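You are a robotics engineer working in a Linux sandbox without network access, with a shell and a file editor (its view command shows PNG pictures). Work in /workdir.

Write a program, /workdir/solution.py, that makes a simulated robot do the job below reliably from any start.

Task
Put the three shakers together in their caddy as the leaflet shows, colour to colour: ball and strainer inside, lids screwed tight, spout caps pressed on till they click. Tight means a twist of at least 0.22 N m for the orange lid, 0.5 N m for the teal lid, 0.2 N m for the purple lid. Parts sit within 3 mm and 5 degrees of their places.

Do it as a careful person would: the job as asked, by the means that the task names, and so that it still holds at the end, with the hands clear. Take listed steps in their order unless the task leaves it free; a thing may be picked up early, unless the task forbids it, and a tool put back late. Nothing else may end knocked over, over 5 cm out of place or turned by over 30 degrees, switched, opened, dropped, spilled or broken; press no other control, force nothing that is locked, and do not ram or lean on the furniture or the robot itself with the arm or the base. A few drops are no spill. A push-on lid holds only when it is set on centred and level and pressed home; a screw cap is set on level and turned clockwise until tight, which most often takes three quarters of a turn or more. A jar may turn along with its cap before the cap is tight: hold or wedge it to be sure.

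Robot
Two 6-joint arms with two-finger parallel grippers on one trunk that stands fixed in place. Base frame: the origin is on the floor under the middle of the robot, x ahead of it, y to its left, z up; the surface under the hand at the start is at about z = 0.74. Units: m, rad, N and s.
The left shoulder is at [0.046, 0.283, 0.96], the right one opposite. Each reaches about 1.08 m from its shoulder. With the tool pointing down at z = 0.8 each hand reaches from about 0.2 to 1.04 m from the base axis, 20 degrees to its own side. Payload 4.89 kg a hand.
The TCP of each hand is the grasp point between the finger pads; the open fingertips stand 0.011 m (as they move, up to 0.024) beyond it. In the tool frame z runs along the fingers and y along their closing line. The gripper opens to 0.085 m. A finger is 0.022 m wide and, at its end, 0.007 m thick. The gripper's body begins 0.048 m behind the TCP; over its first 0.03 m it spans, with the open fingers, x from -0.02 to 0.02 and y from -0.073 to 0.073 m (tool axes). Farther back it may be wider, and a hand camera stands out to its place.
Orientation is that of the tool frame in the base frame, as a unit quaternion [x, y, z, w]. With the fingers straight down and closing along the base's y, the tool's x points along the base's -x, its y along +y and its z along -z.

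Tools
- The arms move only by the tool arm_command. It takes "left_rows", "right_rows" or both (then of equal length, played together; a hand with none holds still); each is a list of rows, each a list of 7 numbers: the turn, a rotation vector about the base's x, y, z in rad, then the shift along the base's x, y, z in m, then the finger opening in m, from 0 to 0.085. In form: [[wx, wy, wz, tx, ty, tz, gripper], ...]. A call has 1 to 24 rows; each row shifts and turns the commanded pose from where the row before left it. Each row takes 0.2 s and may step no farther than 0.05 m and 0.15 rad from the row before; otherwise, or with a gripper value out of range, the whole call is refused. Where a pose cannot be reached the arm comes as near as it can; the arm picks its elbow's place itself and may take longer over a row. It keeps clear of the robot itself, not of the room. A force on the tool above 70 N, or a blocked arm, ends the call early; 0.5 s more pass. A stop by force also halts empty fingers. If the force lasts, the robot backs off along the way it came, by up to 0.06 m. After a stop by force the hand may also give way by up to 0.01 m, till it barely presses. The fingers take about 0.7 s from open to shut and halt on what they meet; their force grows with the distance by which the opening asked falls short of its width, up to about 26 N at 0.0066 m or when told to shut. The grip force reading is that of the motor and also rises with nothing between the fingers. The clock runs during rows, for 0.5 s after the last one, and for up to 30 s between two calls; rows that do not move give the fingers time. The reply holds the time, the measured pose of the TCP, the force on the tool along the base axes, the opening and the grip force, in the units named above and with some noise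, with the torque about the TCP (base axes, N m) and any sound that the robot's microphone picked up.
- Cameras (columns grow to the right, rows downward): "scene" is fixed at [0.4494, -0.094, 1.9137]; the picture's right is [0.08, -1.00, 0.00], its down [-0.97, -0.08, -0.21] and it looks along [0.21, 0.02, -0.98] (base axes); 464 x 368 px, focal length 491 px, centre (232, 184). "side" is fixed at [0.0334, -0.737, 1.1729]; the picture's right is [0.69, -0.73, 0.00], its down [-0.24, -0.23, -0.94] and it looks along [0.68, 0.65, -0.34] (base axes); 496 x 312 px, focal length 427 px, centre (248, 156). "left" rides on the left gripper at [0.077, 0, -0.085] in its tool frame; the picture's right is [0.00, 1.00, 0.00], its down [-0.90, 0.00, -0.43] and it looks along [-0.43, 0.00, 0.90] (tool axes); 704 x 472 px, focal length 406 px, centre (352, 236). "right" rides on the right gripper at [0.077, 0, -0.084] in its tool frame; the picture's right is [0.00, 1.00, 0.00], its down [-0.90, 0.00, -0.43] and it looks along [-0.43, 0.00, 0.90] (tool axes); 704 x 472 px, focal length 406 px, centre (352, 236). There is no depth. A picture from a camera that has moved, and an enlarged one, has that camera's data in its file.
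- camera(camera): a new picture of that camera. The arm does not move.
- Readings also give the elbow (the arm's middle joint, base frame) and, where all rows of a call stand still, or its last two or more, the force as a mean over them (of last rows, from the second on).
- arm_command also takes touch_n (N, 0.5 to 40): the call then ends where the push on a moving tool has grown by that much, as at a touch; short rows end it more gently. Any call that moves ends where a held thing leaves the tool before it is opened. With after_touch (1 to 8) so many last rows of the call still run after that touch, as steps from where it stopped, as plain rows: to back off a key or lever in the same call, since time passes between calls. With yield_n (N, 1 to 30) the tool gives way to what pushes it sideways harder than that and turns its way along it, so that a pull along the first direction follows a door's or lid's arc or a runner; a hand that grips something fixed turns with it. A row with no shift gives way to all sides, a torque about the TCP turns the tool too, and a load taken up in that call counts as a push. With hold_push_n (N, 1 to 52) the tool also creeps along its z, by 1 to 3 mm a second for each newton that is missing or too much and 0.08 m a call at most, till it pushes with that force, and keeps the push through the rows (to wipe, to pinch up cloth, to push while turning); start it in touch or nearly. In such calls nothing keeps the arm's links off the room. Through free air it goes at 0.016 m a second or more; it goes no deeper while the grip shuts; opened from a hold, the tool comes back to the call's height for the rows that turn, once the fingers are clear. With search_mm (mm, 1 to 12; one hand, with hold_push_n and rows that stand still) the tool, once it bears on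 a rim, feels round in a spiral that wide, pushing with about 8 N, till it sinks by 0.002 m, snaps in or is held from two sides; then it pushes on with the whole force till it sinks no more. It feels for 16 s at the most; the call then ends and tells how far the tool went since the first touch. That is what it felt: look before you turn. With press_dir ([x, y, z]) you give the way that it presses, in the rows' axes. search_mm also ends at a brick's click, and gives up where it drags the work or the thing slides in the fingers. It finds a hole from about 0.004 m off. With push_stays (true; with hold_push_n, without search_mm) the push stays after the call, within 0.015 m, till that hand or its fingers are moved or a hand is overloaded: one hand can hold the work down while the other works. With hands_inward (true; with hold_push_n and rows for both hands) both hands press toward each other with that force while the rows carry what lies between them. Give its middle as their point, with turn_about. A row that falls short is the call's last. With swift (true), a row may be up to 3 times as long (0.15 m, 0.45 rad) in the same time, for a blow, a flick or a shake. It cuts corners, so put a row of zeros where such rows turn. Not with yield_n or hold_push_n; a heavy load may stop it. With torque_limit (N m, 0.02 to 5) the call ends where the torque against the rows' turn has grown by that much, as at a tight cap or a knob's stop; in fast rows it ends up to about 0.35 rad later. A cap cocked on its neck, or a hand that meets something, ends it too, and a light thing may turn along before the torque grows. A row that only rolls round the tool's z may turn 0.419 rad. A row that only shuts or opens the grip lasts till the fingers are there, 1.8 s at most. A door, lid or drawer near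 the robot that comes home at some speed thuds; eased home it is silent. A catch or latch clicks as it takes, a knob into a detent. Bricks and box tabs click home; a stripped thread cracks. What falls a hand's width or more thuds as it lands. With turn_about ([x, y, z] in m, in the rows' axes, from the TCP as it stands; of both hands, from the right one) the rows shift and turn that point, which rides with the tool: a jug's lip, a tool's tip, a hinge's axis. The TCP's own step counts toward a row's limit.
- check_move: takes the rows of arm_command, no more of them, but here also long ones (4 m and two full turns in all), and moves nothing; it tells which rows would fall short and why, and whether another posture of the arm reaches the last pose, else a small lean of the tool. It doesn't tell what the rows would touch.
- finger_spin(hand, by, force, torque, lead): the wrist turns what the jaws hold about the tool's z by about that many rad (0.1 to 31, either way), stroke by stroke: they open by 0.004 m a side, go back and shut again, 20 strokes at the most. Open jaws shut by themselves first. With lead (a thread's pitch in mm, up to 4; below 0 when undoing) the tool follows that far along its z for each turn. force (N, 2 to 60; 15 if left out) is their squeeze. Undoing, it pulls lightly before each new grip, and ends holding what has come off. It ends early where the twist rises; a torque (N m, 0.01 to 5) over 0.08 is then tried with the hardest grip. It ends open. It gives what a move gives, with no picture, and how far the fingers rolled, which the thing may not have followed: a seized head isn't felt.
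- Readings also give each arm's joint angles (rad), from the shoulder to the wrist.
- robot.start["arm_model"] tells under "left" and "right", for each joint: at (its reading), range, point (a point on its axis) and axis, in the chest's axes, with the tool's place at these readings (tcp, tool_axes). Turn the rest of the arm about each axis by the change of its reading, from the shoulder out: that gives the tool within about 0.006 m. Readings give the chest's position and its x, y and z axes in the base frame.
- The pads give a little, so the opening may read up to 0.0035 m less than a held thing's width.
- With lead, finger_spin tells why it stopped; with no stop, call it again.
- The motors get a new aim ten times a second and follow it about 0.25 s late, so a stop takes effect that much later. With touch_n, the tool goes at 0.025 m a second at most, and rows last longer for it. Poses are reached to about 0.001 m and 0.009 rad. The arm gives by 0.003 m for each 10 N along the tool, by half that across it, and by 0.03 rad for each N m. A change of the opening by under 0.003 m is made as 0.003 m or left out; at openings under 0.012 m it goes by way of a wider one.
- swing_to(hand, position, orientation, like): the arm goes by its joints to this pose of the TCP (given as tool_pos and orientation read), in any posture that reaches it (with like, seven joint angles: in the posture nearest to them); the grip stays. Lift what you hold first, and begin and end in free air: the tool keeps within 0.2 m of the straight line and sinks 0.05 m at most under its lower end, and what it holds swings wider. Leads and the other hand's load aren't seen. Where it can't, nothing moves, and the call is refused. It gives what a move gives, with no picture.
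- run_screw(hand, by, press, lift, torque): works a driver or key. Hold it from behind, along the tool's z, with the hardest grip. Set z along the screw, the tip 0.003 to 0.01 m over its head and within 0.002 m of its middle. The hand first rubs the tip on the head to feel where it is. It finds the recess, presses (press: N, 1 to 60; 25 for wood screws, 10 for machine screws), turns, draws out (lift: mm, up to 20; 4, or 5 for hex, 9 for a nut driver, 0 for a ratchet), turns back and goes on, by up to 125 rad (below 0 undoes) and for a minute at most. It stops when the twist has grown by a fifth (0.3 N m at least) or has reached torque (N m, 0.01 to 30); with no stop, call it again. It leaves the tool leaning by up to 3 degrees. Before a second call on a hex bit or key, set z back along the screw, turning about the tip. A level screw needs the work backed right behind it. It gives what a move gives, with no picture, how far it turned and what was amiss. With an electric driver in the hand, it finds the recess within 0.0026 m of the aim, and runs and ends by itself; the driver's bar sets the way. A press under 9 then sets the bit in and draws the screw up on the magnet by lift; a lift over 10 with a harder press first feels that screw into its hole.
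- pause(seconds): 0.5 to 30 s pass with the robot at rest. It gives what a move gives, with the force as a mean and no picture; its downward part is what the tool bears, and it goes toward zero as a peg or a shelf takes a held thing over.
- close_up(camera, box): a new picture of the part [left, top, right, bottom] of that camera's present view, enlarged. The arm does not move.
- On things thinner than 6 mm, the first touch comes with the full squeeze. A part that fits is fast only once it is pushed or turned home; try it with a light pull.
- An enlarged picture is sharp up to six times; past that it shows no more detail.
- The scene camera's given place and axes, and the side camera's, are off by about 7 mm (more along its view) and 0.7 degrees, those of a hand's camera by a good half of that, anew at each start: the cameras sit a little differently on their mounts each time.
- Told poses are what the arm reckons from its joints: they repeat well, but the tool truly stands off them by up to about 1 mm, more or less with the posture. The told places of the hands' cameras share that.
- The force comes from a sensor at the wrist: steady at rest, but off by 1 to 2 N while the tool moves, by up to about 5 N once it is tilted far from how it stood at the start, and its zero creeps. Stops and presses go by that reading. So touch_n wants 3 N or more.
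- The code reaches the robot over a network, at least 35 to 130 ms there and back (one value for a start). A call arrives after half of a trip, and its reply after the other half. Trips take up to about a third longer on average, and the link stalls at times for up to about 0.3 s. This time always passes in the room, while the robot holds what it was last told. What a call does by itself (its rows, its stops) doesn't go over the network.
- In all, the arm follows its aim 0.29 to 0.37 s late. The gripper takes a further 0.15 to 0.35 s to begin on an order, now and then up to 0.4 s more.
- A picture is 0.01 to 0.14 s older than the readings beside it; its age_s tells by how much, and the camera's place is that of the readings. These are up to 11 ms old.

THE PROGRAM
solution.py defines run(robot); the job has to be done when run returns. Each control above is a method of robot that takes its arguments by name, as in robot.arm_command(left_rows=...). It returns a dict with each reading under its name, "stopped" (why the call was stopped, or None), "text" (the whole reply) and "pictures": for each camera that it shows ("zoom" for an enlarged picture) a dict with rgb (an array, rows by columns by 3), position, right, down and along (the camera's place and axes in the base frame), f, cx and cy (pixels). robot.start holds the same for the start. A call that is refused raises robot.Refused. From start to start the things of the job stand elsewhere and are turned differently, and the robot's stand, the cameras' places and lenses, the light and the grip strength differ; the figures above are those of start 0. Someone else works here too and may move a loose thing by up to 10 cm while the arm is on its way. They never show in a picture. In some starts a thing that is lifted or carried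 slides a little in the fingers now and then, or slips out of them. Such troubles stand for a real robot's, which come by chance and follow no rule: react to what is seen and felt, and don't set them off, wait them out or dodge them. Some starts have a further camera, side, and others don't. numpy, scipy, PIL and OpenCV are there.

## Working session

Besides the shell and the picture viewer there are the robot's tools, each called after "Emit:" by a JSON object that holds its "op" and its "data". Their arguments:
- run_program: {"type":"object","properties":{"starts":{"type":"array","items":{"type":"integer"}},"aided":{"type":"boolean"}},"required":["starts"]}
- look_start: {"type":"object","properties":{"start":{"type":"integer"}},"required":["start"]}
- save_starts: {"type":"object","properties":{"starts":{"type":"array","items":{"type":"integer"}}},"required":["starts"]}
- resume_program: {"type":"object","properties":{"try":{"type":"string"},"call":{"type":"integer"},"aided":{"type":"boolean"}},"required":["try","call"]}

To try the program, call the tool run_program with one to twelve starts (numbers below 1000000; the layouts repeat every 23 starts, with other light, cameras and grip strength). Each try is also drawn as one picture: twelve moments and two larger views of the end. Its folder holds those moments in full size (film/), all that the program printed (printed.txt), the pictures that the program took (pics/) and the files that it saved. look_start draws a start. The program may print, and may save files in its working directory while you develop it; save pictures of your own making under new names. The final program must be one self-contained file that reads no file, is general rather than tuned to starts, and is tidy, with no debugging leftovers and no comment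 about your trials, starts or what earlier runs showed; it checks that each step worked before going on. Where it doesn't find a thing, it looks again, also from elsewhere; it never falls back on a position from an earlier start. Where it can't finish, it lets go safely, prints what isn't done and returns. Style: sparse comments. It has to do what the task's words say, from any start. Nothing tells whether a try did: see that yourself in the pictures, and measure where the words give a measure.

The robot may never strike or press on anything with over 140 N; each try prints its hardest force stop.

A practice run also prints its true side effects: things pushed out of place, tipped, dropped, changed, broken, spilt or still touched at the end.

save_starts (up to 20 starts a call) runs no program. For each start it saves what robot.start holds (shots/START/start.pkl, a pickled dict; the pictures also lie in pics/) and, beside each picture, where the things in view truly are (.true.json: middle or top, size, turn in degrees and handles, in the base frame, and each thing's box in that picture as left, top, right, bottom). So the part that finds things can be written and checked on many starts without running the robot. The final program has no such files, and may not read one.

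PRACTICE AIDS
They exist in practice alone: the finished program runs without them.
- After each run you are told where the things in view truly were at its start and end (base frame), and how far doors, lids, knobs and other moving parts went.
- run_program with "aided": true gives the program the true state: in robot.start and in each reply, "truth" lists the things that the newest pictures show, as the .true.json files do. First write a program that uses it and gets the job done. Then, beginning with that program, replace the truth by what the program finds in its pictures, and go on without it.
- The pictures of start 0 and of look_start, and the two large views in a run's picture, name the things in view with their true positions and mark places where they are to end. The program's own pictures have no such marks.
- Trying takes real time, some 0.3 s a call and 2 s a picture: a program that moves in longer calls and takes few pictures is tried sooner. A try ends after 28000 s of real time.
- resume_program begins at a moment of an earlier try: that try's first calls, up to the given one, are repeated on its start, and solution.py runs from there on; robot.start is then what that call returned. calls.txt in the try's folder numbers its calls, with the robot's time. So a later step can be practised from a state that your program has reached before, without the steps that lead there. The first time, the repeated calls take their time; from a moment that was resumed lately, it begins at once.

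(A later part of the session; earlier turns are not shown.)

Emit:
{"op": "run_program", "data": {"starts": [2], "aided": true}}

```text
start 2: the program ran to its end; ended at 270 s after 152 calls; force stops 0; side effects: none; picture: runs/010_start2/film.png
truly, at the start (base frame, m): shaker caddy middle [0.584, -0.152, 0.766], turned -91.0 degrees; orange shaker cup middle [0.584, 0.24, 0.803], turned 74.0 degrees; mixing ball middle [0.518, -0.389, 0.763], turned -104.0 degrees; white strainer middle [0.525, 0.047, 0.759], turned -55.0 degrees; teal shaker cup middle [0.672, 0.253, 0.803], turned 156.0 degrees; mixing ball middle [0.709, -0.412, 0.763], turned -115.0 degrees; white strainer middle [0.42, -0.027, 0.751], turned -173.0 degrees; purple shaker cup middle [0.658, 0.088, 0.803], turned -53.0 degrees; mixing ball middle [0.63, -0.415, 0.763], turned 120.0 degrees; white strainer middle [0.512, 0.154, 0.759], turned 110.0 degrees; orange lid middle [0.657, -0.49, 0.77], turned -154.0 degrees; orange spout cap middle [0.664, -0.235, 0.757], turned 87.0 degrees; teal lid middle [0.766, -0.52, 0.762], turned -144.0 degrees; teal spout cap middle [0.676, -0.337, 0.757], turned -128.0 degrees; purple lid middle [0.493, -0.661, 0.762], turned -176.0 degrees; purple spout cap middle [0.538, -0.327, 0.757], turned -169.0 degrees
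truly, at the end (base frame, m): shaker caddy middle [0.584, -0.153, 0.766], turned -92.0 degrees; orange shaker cup middle [0.586, -0.057, 0.809], turned -74.0 degrees; mixing ball middle [0.518, -0.389, 0.763], turned -104.0 degrees; white strainer middle [0.525, 0.047, 0.759], turned -55.0 degrees; teal shaker cup middle [0.672, 0.253, 0.803], turned 156.0 degrees; mixing ball middle [0.709, -0.412, 0.763], turned -115.0 degrees; white strainer middle [0.42, -0.027, 0.751], turned -173.0 degrees; purple shaker cup middle [0.581, -0.247, 0.809], turned 117.0 degrees; mixing ball middle [0.63, -0.415, 0.763], turned 120.0 degrees; white strainer middle [0.512, 0.154, 0.759], turned 110.0 degrees; orange lid middle [0.586, -0.057, 0.874], turned -121.0 degrees; orange spout cap middle [0.664, -0.235, 0.757], turned 87.0 degrees; teal lid middle [0.766, -0.52, 0.762], turned -144.0 degrees; teal spout cap middle [0.676, -0.337, 0.757], turned -128.0 degrees; purple lid middle [0.581, -0.247, 0.879], turned -135.0 degrees; purple spout cap middle [0.538, -0.327, 0.757], turned -169.0 degrees
.2, -0.1] left -0.27 q6 0.0 []
  0.36 M [0.05, -0.02, 0.01] F [0.0, -0.4, -0.2] left -0.28 q6 0.033 []
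   TRUTH [('purple shaker cup', [0.582, -0.247, 0.809], 117.0, 0), ('purple lid', [0.582, -0.248, 0.88], -108.0, 0)]
  0.39 M [0.08, -0.04, 0.04] F [-0.2, -0.4, 0.0] left -0.28 q6 0.065 []
  0.42 M [0.05, 0.0, 0.02] F [0.1, -0.3, 0.2] left -0.26 q6 0.094 []
  0.45 M [0.01, -0.11, 0.04] F [-0.5, 0.0, 0.0] left -0.23 q6 0.124 []
  0.48 M [0.06, -0.06, 0.01] F [-0.3, -0.3, 0.0] left -0.28 q6 0.15 []
  0.51 M [0.04, -0.03, 0.02] F [-0.2, -0.4, -0.6] left -0.24 q6 0.185 []
  0.54 M [0.04, -0.05, 0.02] F [-0.3, -0.3, -0.3] left -0.26 q6 0.209 []
   TRUTH [('purple shaker cup', [0.582, -0.247, 0.809], 117.0, 0), ('purple lid', [0.582, -0.248, 0.879], -118.0, 0)]
  0.57 M [0.05, 0.0, 0.04] F [0.2, -0.4, -0.1] left -0.26 q6 0.244 []
  0.60 M [0.03, -0.02, 0.03] F [-0.2, -0.3, 0.0] left -0.27 q6 0.274 []
  0.63 M [0.02, 0.01, 0.04] F [0.1, 0.0, 0.1] left -0.26 q6 0.298 []
  0.66 M [0.1, -0.03, 0.02] F [-0.1, -0.5, 0.4] left -0.26 q6 0.333 []
  0.69 M [0.06, -0.05, 0.03] F [-0.2, -0.2, -0.2] left -0.27 q6 0.36 []
  0.72 M [0.07, -0.06, 0.02] F [-0.3, -0.6, 0.1] left -0.28 q6 0.394 []
   TRUTH [('purple shaker cup', [0.582, -0.247, 0.809], 117.0, 0), ('purple lid', [0.582, -0.248, 0.879], -129.0, 0)]
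  0.75 M [0.05, -0.03, 0.02] F [-0.3, -0.4, -0.3] left -0.24 q6 0.422 []
  0.78 M [0.05, -0.11, 0.02] F [-0.6, -0.2, 0.2] left -0.28 q6 0.449 []
  0.81 M [0.05, -0.11, 0.03] F [-0.7, -0.2, 0.1] left -0.28 q6 0.483 []
  0.84 M [0.06, -0.07, 0.03] F [-0.4, -0.3, -0.1] left -0.3 q6 0.513 []
   TRUTH [('purple shaker cup', [0.582, -0.247, 0.809], 117.0, 0), ('purple lid', [0.582, -0.248, 0.879], -135.0, 0)]
grip           t=265.8 real=2.2 p=[0.5811, -0.2471, 0.8805] q=[0.217, 0.976, -0.001, -0.003] F=[-0.4, -0.5, -0.2] M=[0.09, -0.07, -0.01] w=0.0705 gf=0.0 stop= []
grip           t=267.1 real=1.7 p=[0.5741, -0.2471, 0.8165] q=[-0.001, 0.879, -0.003, 0.476] F=[1.1, 2.1, 1.1] M=[-0.18, 0.22, -0.23] w=0.0669 gf=0.1 stop= []
move           t=268.4 real=1.1 p=[0.4732, -0.2477, 0.8807] q=[0.001, 0.878, 0.001, 0.479] F=[1.8, 2.5, 0.9] M=[-0.18, 0.26, -0.29] w=0.0669 gf=0.0 stop= []
move           t=270.0 real=1.3 p=[0.5805, -0.2475, 0.9598] q=[0.002, 1.0, 0.003, 0.0] F=[-0.8, -0.4, -0.7] M=[0.06, -0.09, -0.01] w=0.0705 gf=0.1 stop= []
   TRUTH [('purple shaker cup', [0.581, -0.247, 0.809], 117.0, 0), ('purple lid', [0.581, -0.247, 0.879], -135.0, 0)]
real total 368.84015369415283
```

```bash
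cd /workdir; d=$(ls -d runs/* | tail -1); echo $d; grep -v '^move\|^grip' $d/printed.txt | cut -c1-330
```

```text
runs/010_start2
   TRUTH [('orange shaker cup', [0.586, -0.058, 0.809], 72.0, 0), ('orange lid', [0.586, -0.058, 0.881], -154.0, 0)]
   TRUTH [('orange shaker cup', [0.586, -0.058, 0.809], 72.0, 0), ('orange lid', [0.586, -0.058, 0.881], -154.0, 0)]
back           t=54.7 real=1.9 p=[0.5852, -0.0576, 0.8873] q=[0.997, 0.076, -0.002, -0.001] F=[-0.3, -0.4, 0.5] M=[0.06, -0.06, 0.0] w=0.0699 gf=0.1 stop= []
stroke         t=60.8 real=6.9 p=[0.5852, -0.0578, 0.8842] q=[0.914, 0.406, -0.004, -0.002] F=[-1.0, -1.7, 5.0] M=[-0.05, 0.14, 0.0] w=0.0608 gf=40.6 stop= []
0.0]
right_gripper_width: 0.0608
right_grip_force: 40.6
right_joint angles: [0.391, 0.476, 0.0, 1.662, 2.131, 1.567, 2.697]
right_elbow: [0.2381, -0.339, 1.338]
right joints allow a turn about the tool's z of: [0.349, -5.76]
chest position: [0.0001, -0.0001, 0.9601]
chest axes: [[1.0, 0.0, 0.0], [0.0, 1.0, 0.0], [0.0, 0.0, 1.0]]
   TRUTH [('orange shaker cup', [0.586, -0.058, 0.809], 31.0, 0), ('orange lid', [0.586, -0.057, 0.877], -115.0, 0)]
back           t=66.4 real=3.0 p=[0.5855, -0.0577, 0.8828] q=[0.997, 0.078, -0.001, -0.001] F=[-0.4, 0.0, -0.3] M=[0.02, -0.06, -0.01] w=0.0709 gf=0.0 stop= []
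stroke         t=72.6 real=7.0 p=[0.5855, -0.0579, 0.8802] q=[0.914, 0.407, -0.001, 0.0] F=[-0.9, -0.6, 4.3] M=[-0.03, 0.07, 0.07] w=0.0604 gf=40.3 stop= []
ripper_width: 0.0604
right_grip_force: 40.3
right_joint angles: [0.391, 0.48, 0.0, 1.669, 2.147, 1.569, 2.695]
right_elbow: [0.2391, -0.3391, 1.337]
right joints allow a turn about the tool's z of: [0.349, -5.76]
chest position: [-0.0, -0.0001, 0.9601]
chest axes: [[1.0, 0.0, 0.0001], [0.0, 1.0, -0.0001], [-0.0001, 0.0001, 1.0]]
   TRUTH [('orange shaker cup', [0.586, -0.058, 0.809], -55.0, 0), ('orange lid', [0.586, -0.058, 0.875], -77.0, 0)]
   TRUTH [('purple shaker cup', [0.581, -0.246, 0.809], -53.0, 0), ('purple lid', [0.581, -0.248, 0.886], -177.0, 1)]
   TRUTH [('purple shaker cup', [0.581, -0.246, 0.809], -53.0, 0), ('purple lid', [0.581, -0.246, 0.88], -177.0, 0)]
spin           t=138.9 real=43.0 p=[0.5807, -0.2474, 0.8915] q=[0.708, 0.706, 0.004, -0.006] F=[-0.5, -0.5, -0.1] M=[0.1, -0.1, 0.01] w=0.0752 gf=0.1 stop= ['fingers rolled: 10.996', 'strokes: 5']
   TRUTH [('purple shaker cup', [0.581, -0.246, 0.809], 117.0, 0), ('purple lid', [0.581, -0.246, 0.88], -87.0, 0)]
               t=156.8 real=2.4 p=[0.5853, -0.0575, 0.8802] q=[-0.201, 0.98, 0.002, -0.001] F=[-1.2, 0.0, 2.6] M=[0.08, -0.11, 0.0] w=0.06 gf=40.3 stop= []
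   TRUTH [('orange shaker cup', [0.586, -0.058, 0.809], -55.0, 0), ('orange lid', [0.587, -0.057, 0.875], -77.0, 0)]
  0.03 M [0.07, -0.05, 0.09] F [-0.9, -0.2, 2.8] left -0.46 q6 0.01 []
  0.06 M [0.03, -0.06, 0.14] F [-0.9, -0.2, 2.3] left -0.46 q6 0.042 []
  0.09 M [0.08, -0.07, 0.15] F [-0.4, 1.8, 2.5] left -0.5 q6 0.072 []
  0.12 M [0.12, -0.05, 0.17] F [-0.8, -0.2, 2.6] left -0.53 q6 0.101 []
  0.15 M [0.15, -0.06, 0.2] F [-0.8, -0.4, 2.6] left -0.55 q6 0.129 []
  0.18 M [0.1, 0.02, 0.24] F [-0.3, -0.3, 3.1] left -0.58 q6 0.159 []
   TRUTH [('orange shaker cup', [0.586, -0.058, 0.809], -56.0, 0), ('orange lid', [0.587, -0.057, 0.875], -87.0, 0)]
  0.21 M [0.11, -0.12, 0.23] F [-0.9, -0.3, 2.6] left -0.6 q6 0.188 []
  0.24 M [0.05, -0.11, 0.28] F [-1.0, 0.1, 2.7] left -0.61 q6 0.215 []
  0.27 M [0.04, -0.03, 0.28] F [-0.6, -0.1, 2.6] left -0.64 q6 0.244 []
  0.30 M [0.16, -0.06, 0.25] F [0.2, 2.1, 2.1] left -0.67 q6 0.276 []
  0.33 M [0.21, -0.13, 0.36] F [-0.5, 2.1, 2.3] left -0.72 q6 0.302 []
  0.36 M [0.1, -0.06, 0.38] F [-0.1, 1.2, -0.3] left -0.72 q6 0.337 []
   TRUTH [('orange shaker cup', [0.586, -0.057, 0.809], -56.0, 0), ('orange lid', [0.586, -0.057, 0.875], -97.0, 0)]
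  0.39 M [0.11, -0.11, 0.37] F [0.3, 2.6, -0.5] left -0.76 q6 0.363 []
  0.42 M [0.18, -0.12, 0.39] F [0.0, 1.1, -0.6] left -0.74 q6 0.398 []
  0.45 M [0.23, -0.09, 0.4] F [-0.1, 2.7, 0.0] left -0.73 q6 0.422 []
  0.48 M [0.19, -0.05, 0.49] F [0.2, 2.3, -0.2] left -0.81 q6 0.449 []
  0.51 M [0.13, -0.06, 1.03] F [0.0, 2.7, -0.4] left -1.33 q6 0.464 []
  0.54 M [0.07, -0.31, 1.41] F [-1.1, 1.6, 0.0] left -1.71 q6 0.482 []
   TRUTH [('orange shaker cup', [0.586, -0.058, 0.809], -58.0, 0), ('orange lid', [0.587, -0.058, 0.875], -105.0, 0)]
  0.57 M [0.31, -0.35, 1.32] F [0.6, 1.7, 1.3] left -1.66 q6 0.518 []
  0.60 M [0.09, -0.2, 1.33] F [1.0, 0.5, -0.1] left -1.66 q6 0.545 []
  0.63 M [0.37, -0.17, 0.97] F [-0.6, 2.3, 0.7] left -1.28 q6 0.59 []
  0.66 M [0.22, 0.15, 1.28] F [-1.8, 0.9, 0.4] left -1.53 q6 0.609 []
  0.69 M [0.2, 0.13, 1.26] F [-2.1, 1.1, 2.2] left -1.48 q6 0.637 []
  0.72 M [0.12, 0.2, 1.16] F [-2.1, 0.7, 2.6] left -1.49 q6 0.668 []
   TRUTH [('orange shaker cup', [0.585, -0.058, 0.809], -69.0, 1), ('orange lid', [0.586, -0.058, 0.875], -116.0, 1)]
  0.75 M [0.19, 0.11, 0.81] F [-1.2, 1.9, 2.1] left -1.15 q6 0.712 []
  0.78 M [0.17, 0.01, 0.82] F [-0.2, 2.7, 1.8] left -1.11 q6 0.74 []
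  0.81 M [0.07, -0.03, 0.91] F [-0.1, 3.2, 1.9] left -1.22 q6 0.764 []
  0.84 M [0.12, -0.02, 1.09] F [0.1, 2.6, 2.2] left -1.4 q6 0.794 []
   TRUTH [('orange shaker cup', [0.586, -0.058, 0.809], -76.0, 1), ('orange lid', [0.587, -0.058, 0.875], -123.0, 1)]
   TRUTH [('orange shaker cup', [0.586, -0.057, 0.809], -74.0, 0), ('orange lid', [0.586, -0.057, 0.874], -121.0, 0)]
               t=220.8 real=3.0 p=[0.581, -0.2473, 0.8809] q=[-0.199, 0.98, -0.001, 0.0] F=[0.0, -1.1, 2.4] M=[0.12, 0.0, -0.01] w=0.0608 gf=41.0 stop= []
   TRUTH [('purple shaker cup', [0.582, -0.247, 0.809], 117.0, 0), ('purple lid', [0.582, -0.248, 0.88], -87.0, 0)]
  0.03 M [0.06, -0.02, 0.03] F [-0.4, -0.7, 2.6] left -0.26 q6 -0.298 []
  0.06 M [0.09, -0.02, 0.04] F [-0.4, -0.8, 2.1] left -0.3 q6 -0.265 []
  0.09 M [0.12, -0.01, 0.03] F [-0.1, -1.0, 0.3] left -0.27 q6 -0.239 []
  0.12 M [0.03, 0.01, 0.04] F [0.1, -0.3, 0.0] left -0.27 q6 -0.206 []
  0.15 M [0.09, -0.1, 0.02] F [-0.7, -0.7, 0.4] left -0.25 q6 -0.18 []
  0.18 M [0.05, -0.05, 0.03] F [-0.4, -0.4, -0.3] left -0.27 q6 -0.152 []
   TRUTH [('purple shaker cup', [0.582, -0.247, 0.809], 117.0, 0), ('purple lid', [0.582, -0.248, 0.88], -97.0, 0)]
  0.21 M [0.02, -0.04, 0.04] F [-0.3, -0.2, 0.1] left -0.26 q6 -0.119 []
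  0.24 M [0.03, -0.09, 0.03] F [-0.6, -0.2, 0.0] left -0.29 q6 -0.086 []
  0.27 M [0.04, -0.03, 0.04] F [-0.1, -0.3, 0.0] left -0.24 q6 -0.058 []
  0.30 M [0.05, -0.08, 0.04] F [-0.5, -0.5, -0.1] left -0.27 q6 -0.026 []
  0.33 M [0.05, -0.09, 0.03] F [-0.6, -0.2, -0.1] left -0.27 q6 0.0 []
  0.36 M [0.05, -0.02, 0.01] F [0.0, -0.4, -0.2] left -0.28 q6 0.033 []
   TRUTH [('purple shaker cup', [0.582, -0.247, 0.809], 117.0, 0), ('purple lid', [0.582, -0.248, 0.88], -108.0, 0)]
  0.39 M [0.08, -0.04, 0.04] F [-0.2, -0.4, 0.0] left -0.28 q6 0.065 []
  0.42 M [0.05, 0.0, 0.02] F [0.1, -0.3, 0.2] left -0.26 q6 0.094 []
  0.45 M [0.01, -0.11, 0.04] F [-0.5, 0.0, 0.0] left -0.23 q6 0.124 []
  0.48 M [0.06, -0.06, 0.01] F [-0.3, -0.3, 0.0] left -0.28 q6 0.15 []
  0.51 M [0.04, -0.03, 0.02] F [-0.2, -0.4, -0.6] left -0.24 q6 0.185 []
  0.54 M [0.04, -0.05, 0.02] F [-0.3, -0.3, -0.3] left -0.26 q6 0.209 []
   TRUTH [('purple shaker cup', [0.582, -0.247, 0.809], 117.0, 0), ('purple lid', [0.582, -0.248, 0.879], -118.0, 0)]
  0.57 M [0.05, 0.0, 0.04] F [0.2, -0.4, -0.1] left -0.26 q6 0.244 []
  0.60 M [0.03, -0.02, 0.03] F [-0.2, -0.3, 0.0] left -0.27 q6 0.274 []
  0.63 M [0.02, 0.01, 0.04] F [0.1, 0.0, 0.1] left -0.26 q6 0.298 []
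  0.66 M [0.1, -0.03, 0.02] F [-0.1, -0.5, 0.4] left -0.26 q6 0.333 []
  0.69 M [0.06, -0.05, 0.03] F [-0.2, -0.2, -0.2] left -0.27 q6 0.36 []
  0.72 M [0.07, -0.06, 0.02] F [-0.3, -0.6, 0.1] left -0.28 q6 0.394 []
   TRUTH [('purple shaker cup', [0.582, -0.247, 0.809], 117.0, 0), ('purple lid', [0.582, -0.248, 0.879], -129.0, 0)]
  0.75 M [0.05, -0.03, 0.02] F [-0.3, -0.4, -0.3] left -0.24 q6 0.422 []
  0.78 M [0.05, -0.11, 0.02] F [-0.6, -0.2, 0.2] left -0.28 q6 0.449 []
  0.81 M [0.05, -0.11, 0.03] F [-0.7, -0.2, 0.1] left -0.28 q6 0.483 []
  0.84 M [0.06, -0.07, 0.03] F [-0.4, -0.3, -0.1] left -0.3 q6 0.513 []
   TRUTH [('purple shaker cup', [0.582, -0.247, 0.809], 117.0, 0), ('purple lid', [0.582, -0.248, 0.879], -135.0, 0)]
   TRUTH [('purple shaker cup', [0.581, -0.247, 0.809], 117.0, 0), ('purple lid', [0.581, -0.247, 0.879], -135.0, 0)]
real total 368.84015369415283
```

```bash
cd /workdir && ls && ls dev runs tmp | head -80 && cat base_exp.py && cat dev/v0.py
```

```text
base_exp.py
dev
dump.py
mont.py
pics
runs
shots
solution.py
start0
tmp
dev:
cal0.py
cal2.npy
dims.py
meas.py
v0.py

runs:
003_start0
004_start2
005_start2
006_start2
007_start2
008_start2
009_start2
010_start2

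tmp:
a.png
b.png
c.png
import time, pickle, os
import numpy as np
from scipy.spatial.transform import Rotation as Rot
np.set_printoptions(precision=4, suppress=True, linewidth=200)
def down(yaw=0., lean=0., az=0.):
    R = Rot.from_euler('z', yaw).as_matrix() @ np.diag([-1., 1, -1])
    return Rot.from_rotvec(lean*np.array([-np.sin(az), np.cos(az), 0])).as_matrix() @ R
class B:
    def __init__(s, robot):
        s.r = robot; s.last = dict(robot.start); s.g = {h: min(.085, robot.start[h+'_gripper_width']) for h in ('left', 'right')}; s.log = []; s.t0 = time.time()
    def pose(s, h):
        return np.array(s.last[h+'_tool_pos']), Rot.from_quat(s.last[h+'_orientation']).as_matrix()
    def call(s, name, **k):
        t = time.time(); r = getattr(s.r, name)(**k)
        s.last.update(r); s.dt = time.time()-t
        return r
    def show(s, h, tag=''):
        l = s.last
        extra = [x for x in l['text'].split('\n') if not x.startswith(('t:', 'left_', 'right_', 'chest', 'left joints', 'right joints'))]
        print(f"{tag:14s} t={l['t']} real={s.dt:.1f} p={l[h+'_tool_pos']} q={l[h+'_orientation']} F={l[h+'_contact_force']} M={l[h+'_moment']} w={l[h+'_gripper_width']} gf={l[h+'_grip_force']} stop={(l['stopped'] or '')[:90]} {[x[:250] for x in extra if not x.startswith('stopped')]}")
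    def move(s, h, p=None, R=None, g=None, step=.045, rstep=.14, tail=0, tag='', **k):
        p0, R0 = s.pose(h)
        p = p0 if p is None else np.array(p, float); R = R0 if R is None else R
        if g is not None: s.g[h] = g
        w = Rot.from_matrix(R @ R0.T).as_rotvec(); d = p-p0
        n = int(max(1, np.ceil(np.linalg.norm(d)/step), np.ceil(np.linalg.norm(w)/rstep)))
        rows = [[*(w/n), *(d/n), s.g[h]]]*n + [[0]*6+[s.g[h]]]*tail
        rows = [[float(x) for x in r] for r in rows]
        while rows:
            r = s.call('arm_command', **{h+'_rows': rows[:24]}, **k); rows = rows[24:]
            if r['stopped']: break
        s.show(h, tag or 'move')
        return r
    def grip(s, h, g, **k):
        s.g[h] = g
        r = s.call('arm_command', **{h+'_rows': [[0]*6+[g]]}, **k); s.show(h, 'grip'); return r
    def pic(s, cam, box=None, tag=''):
        r = s.call('close_up', camera=cam, box=[int(b) for b in box]) if box is not None else s.call('camera', camera=cam)
        p = list(r['pictures'].values())[0]
        s.log.append(dict(tag=tag, cam=cam, box=box, pic=p, truth=r.get('truth'), state={k: v for k, v in s.last.items() if k not in ('pictures', 'truth')}))
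        return p
    def save(s):
        pickle.dump(s.log, open('log.pkl', 'wb')); print('real total', time.time()-s.t0)
    def truth(s, name):
        return [t for t in s.last['truth'] if t['name'] == name]
def proj(pic, X):
    d = np.array(X)-pic['position']; z = d @ pic['along']
    return np.array([pic['cx']+pic['f']*(d @ pic['right'])/z, pic['cy']+pic['f']*(d @ pic['down'])/z]), z
def look(target, dist, yaw=0., pitch=0.):
    # camera axis tilted by pitch from straight down, toward the heading yaw
    R = Rot.from_euler('z', yaw).as_matrix() @ Rot.from_euler('y', 0.443-pitch).as_matrix() @ np.diag([-1., 1, -1])
    along = R @ np.array([-0.4286, 0, 0.9035])
    return np.array(target)-dist*along-R @ np.array([.077, 0, -.085]), R
import numpy as np, cv2, pickle
from scipy.spatial.transform import Rotation as Rot
from scipy.optimize import least_squares
np.set_printoptions(precision=4, suppress=True, linewidth=200)
def rot(w): return Rot.from_rotvec(w).as_matrix()
class View:
    def __init__(s, pic, fix=np.zeros(6)):
        s.rgb = pic['rgb']; s.f, s.cx, s.cy = pic['f'], pic['cx'], pic['cy']
        s.R0 = Rot.from_matrix(np.column_stack([pic['right'], pic['down'], pic['along']])).as_matrix(); s.p0 = np.array(pic['position'])
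        s.img = cv2.GaussianBlur(s.rgb.astype(np.float32), (0, 0), .7); s.fix(fix)
    def fix(s, x):
        s.p = s.p0 + s.R0 @ x[:3]; s.R = s.R0 @ rot(x[3:6])
    def px(s, X):
        c = (X - s.p) @ s.R
        return c[..., :2] / c[..., 2:] * s.f + [s.cx - .5, s.cy - .5]
    def sample(s, uv):
        from scipy.ndimage import map_coordinates
        return np.stack([map_coordinates(s.img[..., k], [uv[..., 1], uv[..., 0]], order=1, mode='nearest') for k in range(3)], -1)
def circ(c, r, n=90):
    t = np.linspace(0, 2*np.pi, n, endpoint=False)
    e = np.column_stack([np.cos(t), np.sin(t), 0*t])
    return c + r*e, np.column_stack([-e[:, 1], e[:, 0], 0*t]), e
def snap(v, X, T, rng):
    u = v.px(X); t = v.px(X + 1e-4*T) - u; t /= np.linalg.norm(t, axis=1)[:, None]; n = np.column_stack([t[:, 1], -t[:, 0]])
    s = np.arange(-rng-1, rng+1.01, .25)
    I = v.sample(u[:, None] + s[None, :, None]*n[:, None])
    g = np.linalg.norm(I[:, 4:] - I[:, :-4], axis=2); s = s[2:-2]
    k = np.argmax(g, 1).clip(1, len(s)-2); i = np.arange(len(k))
    a, b, c = g[i, k-1], g[i, k], g[i, k+1]
    off = s[k] + .25*np.clip(.5*(a-c)/(a-2*b+c-1e-9), -1, 1)
    return u + off[:, None]*n, n, b
```

```bash
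cd /workdir && cat dev/cal0.py && cat dump.py mont.py && cat shots/2/pics/000_scene.true.json | head -60 && python -c "
import pickle
s=pickle.load(open('shots/2/start.pkl','rb'))
print(s.keys()); print(s['arm_model']); print(s['text'])
"
```

```text
from v0 import *
L = pickle.load(open('../runs/004_start2/log.pkl', 'rb'))
ids = [i for i, l in enumerate(L) if l['tag'] == 'cal']
V = {i: View(L[i]['pic']) for i in ids}
# params: fixR(6) fixL(6) cx cy z yaw spacing rout rin hbase fscale k1
def wells(x): 
    d = np.array([np.cos(x[15]), np.sin(x[15]), 0]); return [x[12:15] + k*x[16]*d for k in (-1, 0, 1)]
x = np.r_[np.zeros(12), .584, -.152, .784, np.radians(89), .098, .0325, 0, 0]
def pxk(v, X, x):
    c = (X - v.p) @ v.R; q = c[:, :2]/c[:, 2:]
    return q*(1+x[18]+x[19]*(q**2).sum(1)[:, None])*v.f + [v.cx-.5, v.cy-.5]
for it, rng in enumerate([12, 8, 5, 3, 2, 1.5, 1.5, 1.5]):
    obs = []
    for i in ids:
        v = V[i]; v.fix(x[:6] if L[i]['cam'] == 'right' else x[6:12])
        for k, c in enumerate(wells(x)):
            X, T, e = circ(c, x[17])
            ok = ((v.p - X)*e).sum(1) < -0.01
            if not ok.any(): continue
            m, n, g = snap(v, X[ok], T[ok], rng)
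            obs.append((i, k, e[ok], m, n, g))
    def res(x):
        W = wells(x); out = []
        for i, k, e, m, n, g in obs:
            v = V[i]; v.fix(x[:6] if L[i]['cam'] == 'right' else x[6:12])
            out.append(((pxk(v, W[k]+x[17]*e, x) - m)*n).sum(1))
        return np.r_[np.concatenate(out), x[18:]*(1e4 if it < 7 else 0)]
    r = least_squares(res, x, loss='soft_l1' if it < 3 else 'cauchy', f_scale=max(.3, rng/6), x_scale=.001); x = r.x
    print(rng, np.median(abs(r.fun)), x*1000)
    if it == 6: np.save('cal2.npy', x)
k = 0
for i, w, e, m, n, g in obs:
    print(i, w, len(e), np.median(r.fun[k:k+len(e)]).round(2), end=' | '); k += len(e)
import sys, pickle, cv2, numpy as np
# usage: dump.py log.pkl out cols scale idx...
L=pickle.load(open(sys.argv[1],'rb')); out,cols,sc=sys.argv[2],int(sys.argv[3]),float(sys.argv[4])
idx=[int(i) for i in sys.argv[5:]] or range(len(L))
ims=[]
for i in idx:
    im=np.ascontiguousarray(L[i]['pic']['rgb'][:,:,::-1]); im=cv2.resize(im,None,fx=sc,fy=sc,interpolation=cv2.INTER_AREA if sc<1 else cv2.INTER_CUBIC)
    cv2.putText(im,f"{i} {L[i]['tag']}",(3,12),cv2.FONT_HERSHEY_SIMPLEX,0.45,(0,255,255),1); ims.append(im)
h=max(i.shape[0] for i in ims); w=max(i.shape[1] for i in ims); rows=(len(ims)+cols-1)//cols
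M=np.zeros((rows*h,cols*w,3),np.uint8)
for k,i in enumerate(ims): M[k//cols*h:k//cols*h+i.shape[0],k%cols*w:k%cols*w+i.shape[1]]=i
cv2.imwrite(out,M)
import sys, cv2, numpy as np
# usage: mont.py out cols scale files...
out, cols, sc = sys.argv[1], int(sys.argv[2]), float(sys.argv[3])
ims=[]
for f in sys.argv[4:]:
    im=cv2.imread(f)
    im=cv2.resize(im,None,fx=sc,fy=sc,interpolation=cv2.INTER_AREA if sc<1 else cv2.INTER_CUBIC)
    cv2.putText(im,'/'.join(f.split('/')[-3::2])[-28:],(3,12),cv2.FONT_HERSHEY_SIMPLEX,0.4,(0,255,255),1)
    ims.append(im)
h=max(i.shape[0] for i in ims); w=max(i.shape[1] for i in ims)
rows=(len(ims)+cols-1)//cols
M=np.zeros((rows*h,cols*w,3),np.uint8)
for k,i in enumerate(ims):
    M[k//cols*h:k//cols*h+i.shape[0],k%cols*w:k%cols*w+i.shape[1]]=i
cv2.imwrite(out,M)
{"time_s": 0.0, "things": [{"name": "shaker caddy", "centre": [0.584, -0.152, 0.766], "size": [0.28, 0.084, 0.036], "yaw": -91.0, "tilt": 0, "foot_top_z": [0.748, 0.784], "box": [157, 164, 258, 201]}, {"name": "orange shaker cup", "centre": [0.584, 0.24, 0.803], "size": [0.054, 0.054, 0.11], "yaw": 74.0, "tilt": 0, "foot_top_z": [0.748, 0.858], "box": [40, 178, 76, 207]}, {"name": "mixing ball", "centre": [0.518, -0.389, 0.763], "size": [0.03, 0.03, 0.03], "yaw": -104.0, "tilt": 0, "foot_top_z": [0.748, 0.778], "box": [290, 188, 301, 198]}, {"name": "white strainer", "centre": [0.525, 0.047, 0.759], "size": [0.053, 0.053, 0.022], "yaw": -55.0, "tilt": 0, "foot_top_z": [0.748, 0.77], "box": [128, 201, 147, 220]}, {"name": "teal shaker cup", "centre": [0.672, 0.253, 0.803], "size": [0.054, 0.054, 0.11], "yaw": 156.0, "tilt": 0, "foot_top_z": [0.748, 0.858], "box": [59, 163, 70, 177]}, {"name": "mixing ball", "centre": [0.709, -0.412, 0.763], "size": [0.03, 0.03, 0.03], "yaw": -115.0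, "tilt": 0, "foot_top_z": [0.748, 0.778], "box": [287, 123, 297, 134]}, {"name": "white strainer", "centre": [0.42, -0.027, 0.751], "size": [0.053, 0.053, 0.022], "yaw": -173.0, "tilt": 0, "foot_top_z": [0.74, 0.762], "box": [158, 236, 178, 256]}, {"name": "purple shaker cup", "centre": [0.658, 0.088, 0.803], "size": [0.054, 0.054, 0.11], "yaw": -53.0, "tilt": 0, "foot_top_z": [0.748, 0.858], "box": [107, 144, 129, 175]}, {"name": "mixing ball", "centre": [0.63, -0.415, 0.763], "size": [0.03, 0.03, 0.03], "yaw": 120.0, "tilt": 0, "foot_top_z": [0.748, 0.778], "box": [292, 149, 303, 159]}, {"name": "white strainer", "centre": [0.512, 0.154, 0.759], "size": [0.053, 0.053, 0.022], "yaw": 110.0, "tilt": 0, "foot_top_z": [0.748, 0.77], "box": [88, 210, 108, 230]}, {"name": "orange lid", "centre": [0.657, -0.49, 0.77], "size": [0.061, 0.061, 0.045], "yaw": -154.0, "tilt": 0, "foot_top_z": [0.748, 0.793], "box": [310, 131, 334, 154]}, {"name": "orange spout cap", "centre": [0.664, -0.235, 0.757], "size": [0.026, 0.026, 0.018], "yaw": 87.0, "tilt": 0, "foot_top_z": [0.748, 0.766], "box": [229, 146, 238, 156]}, {"name": "teal lid", "centre": [0.766, -0.52, 0.762], "size": [0.061, 0.061, 0.045], "yaw": -144.0, "tilt": 0, "foot_top_z": [0.74, 0.785], "box": [313, 96, 336, 119]}, {"name": "teal spout cap", "centre": [0.676, -0.337, 0.757], "size": [0.026, 0.026, 0.018], "yaw": -128.0, "tilt": 0, "foot_top_z": [0.748, 0.766], "box": [263, 138, 273, 148]}, {"name": "purple lid", "centre": [0.493, -0.661, 0.762], "size": [0.061, 0.061, 0.045], "yaw": -176.0, "tilt": 0, "foot_top_z": [0.74, 0.785], "box": [379, 178, 405, 202]}, {"name": "purple spout cap", "centre": [0.538, -0.327, 0.757], "size": [0.026, 0.026, 0.018], "yaw": -169.0, "tilt": 0, "foot_top_z": [0.748, 0.766], "box": [267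, 184, 277, 194]}]}dict_keys(['stopped', 'text', 't', 'left_tool_pos', 'left_orientation', 'left_contact_force', 'left_moment', 'left_gripper_width', 'left_grip_force', 'left_joint angles', 'left_elbow', 'right_tool_pos', 'right_orientation', 'right_contact_force', 'right_moment', 'right_gripper_width', 'right_grip_force', 'right_joint angles', 'right_elbow', 'chest position', 'chest axes', 'pictures', 'arm_model'])
{'left': {'at': [0.35325, 0.20455, 0.0, 1.51268, 1.71705, 1.57045, 0.35343], 'range': [[-2.96706, 2.96706], [-1.65806, 1.95477], [0.0, 0.0], [0.03491, 2.86234], [-1.15192, 4.76475], [-2.96706, 2.96706], [-3.05433, 3.05433]], 'point': [[0.06, 0.42, 0.0], [0.0123, 0.2905, 0.0], [0.0123, 0.2905, 0.0], [0.1386, 0.3836, 0.4161], [0.5024, 0.2494, 0.359], [0.4585, 0.1302, 0.359], [0.5523, 0.0956, 0.259]], 'axis': [[0.0, 0.0, -1.0], [0.346, 0.9382, 0.0], [0.0, 0.0, 0.0], [0.346, 0.9382, 0.0], [-0.346, -0.9382, 0.0], [0.9382, -0.346, 0.0], [0.0001, 0.0003, 1.0]], 'slides': [False, False, False, False, False, False, False], 'tcp': [0.5523, 0.0956, 0.1169], 'tool_axes': [[-1.0, -0.0002, 0.0001], [-0.0002, 1.0, -0.0003], [-0.0001, -0.0003, -1.0]]}, 'right': {'at': [-0.32481, 0.04887, 0.0, 1.85302, 1.90189, 1.57097, -0.32533], 'range': [[-2.96706, 2.96706], [-1.65806, 1.95477], [0.0, 0.0], [0.03491, 2.86234], [-1.15192, 4.76475], [-2.96706, 2.96706], [-3.05433, 3.05433]], 'point': [[0.06, -0.42, 0.0], [0.104, -0.2892, 0.0], [0.104, -0.2892, 0.0], [0.0819, -0.42, 0.4245], [0.4332, -0.5383, 0.297], [0.4738, -0.4179, 0.297], [0.5685, -0.4498, 0.197]], 'axis': [[0.0, 0.0, 1.0], [0.3191, 0.9477, 0.0], [0.0, 0.0, 0.0], [0.3191, 0.9477, 0.0], [-0.3191, -0.9477, 0.0], [-0.9477, 0.3191, 0.0001], [-0.0001, -0.0001, -1.0]], 'slides': [False, False, False, False, False, False, False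], 'tcp': [0.5685, -0.4499, 0.055], 'tool_axes': [[-1.0, -0.0005, 0.0001], [-0.0005, 1.0, -0.0001], [-0.0001, -0.0001, -1.0]]}}
t: 0.0
left_tool_pos: [0.5524, 0.0956, 1.077]
left_orientation: [0.0, 1.0, 0.0, 0.0]
left_contact_force: [0.0, 0.0, 0.0]
left_moment: [0.0, 0.0, 0.0]
left_gripper_width: 0.0851
left_grip_force: 0.1
left_joint angles: [0.353, 0.204, 0.0, 1.513, 1.717, 1.571, 0.354]
left_elbow: [0.1389, 0.384, 1.376]
right_tool_pos: [0.5685, -0.4499, 1.0151]
right_orientation: [0.0, 1.0, 0.0, 0.0]
right_contact_force: [0.0, 0.0, 0.0]
right_moment: [0.0, 0.0, 0.0]
right_gripper_width: 0.0851
right_grip_force: 0.1
right_joint angles: [-0.325, 0.049, 0.0, 1.854, 1.902, 1.571, -0.325]
right_elbow: [0.0821, -0.4199, 1.384]
chest position: [0.0001, -0.0001, 0.9601]
chest axes: [[1.0, 0.0, 0.0], [0.0, 1.0, 0.0], [0.0, 0.0, 1.0]]
```

```bash
cd /workdir && python mont.py tmp/a.png 5 0.8 $(for i in 0 1 2 3 4 5 6 7 8 9 10 11 12 13 14 15 16 17 18 19; do echo shots/$i/pics/000_scene.png; done)
```

```text
(no output)
```

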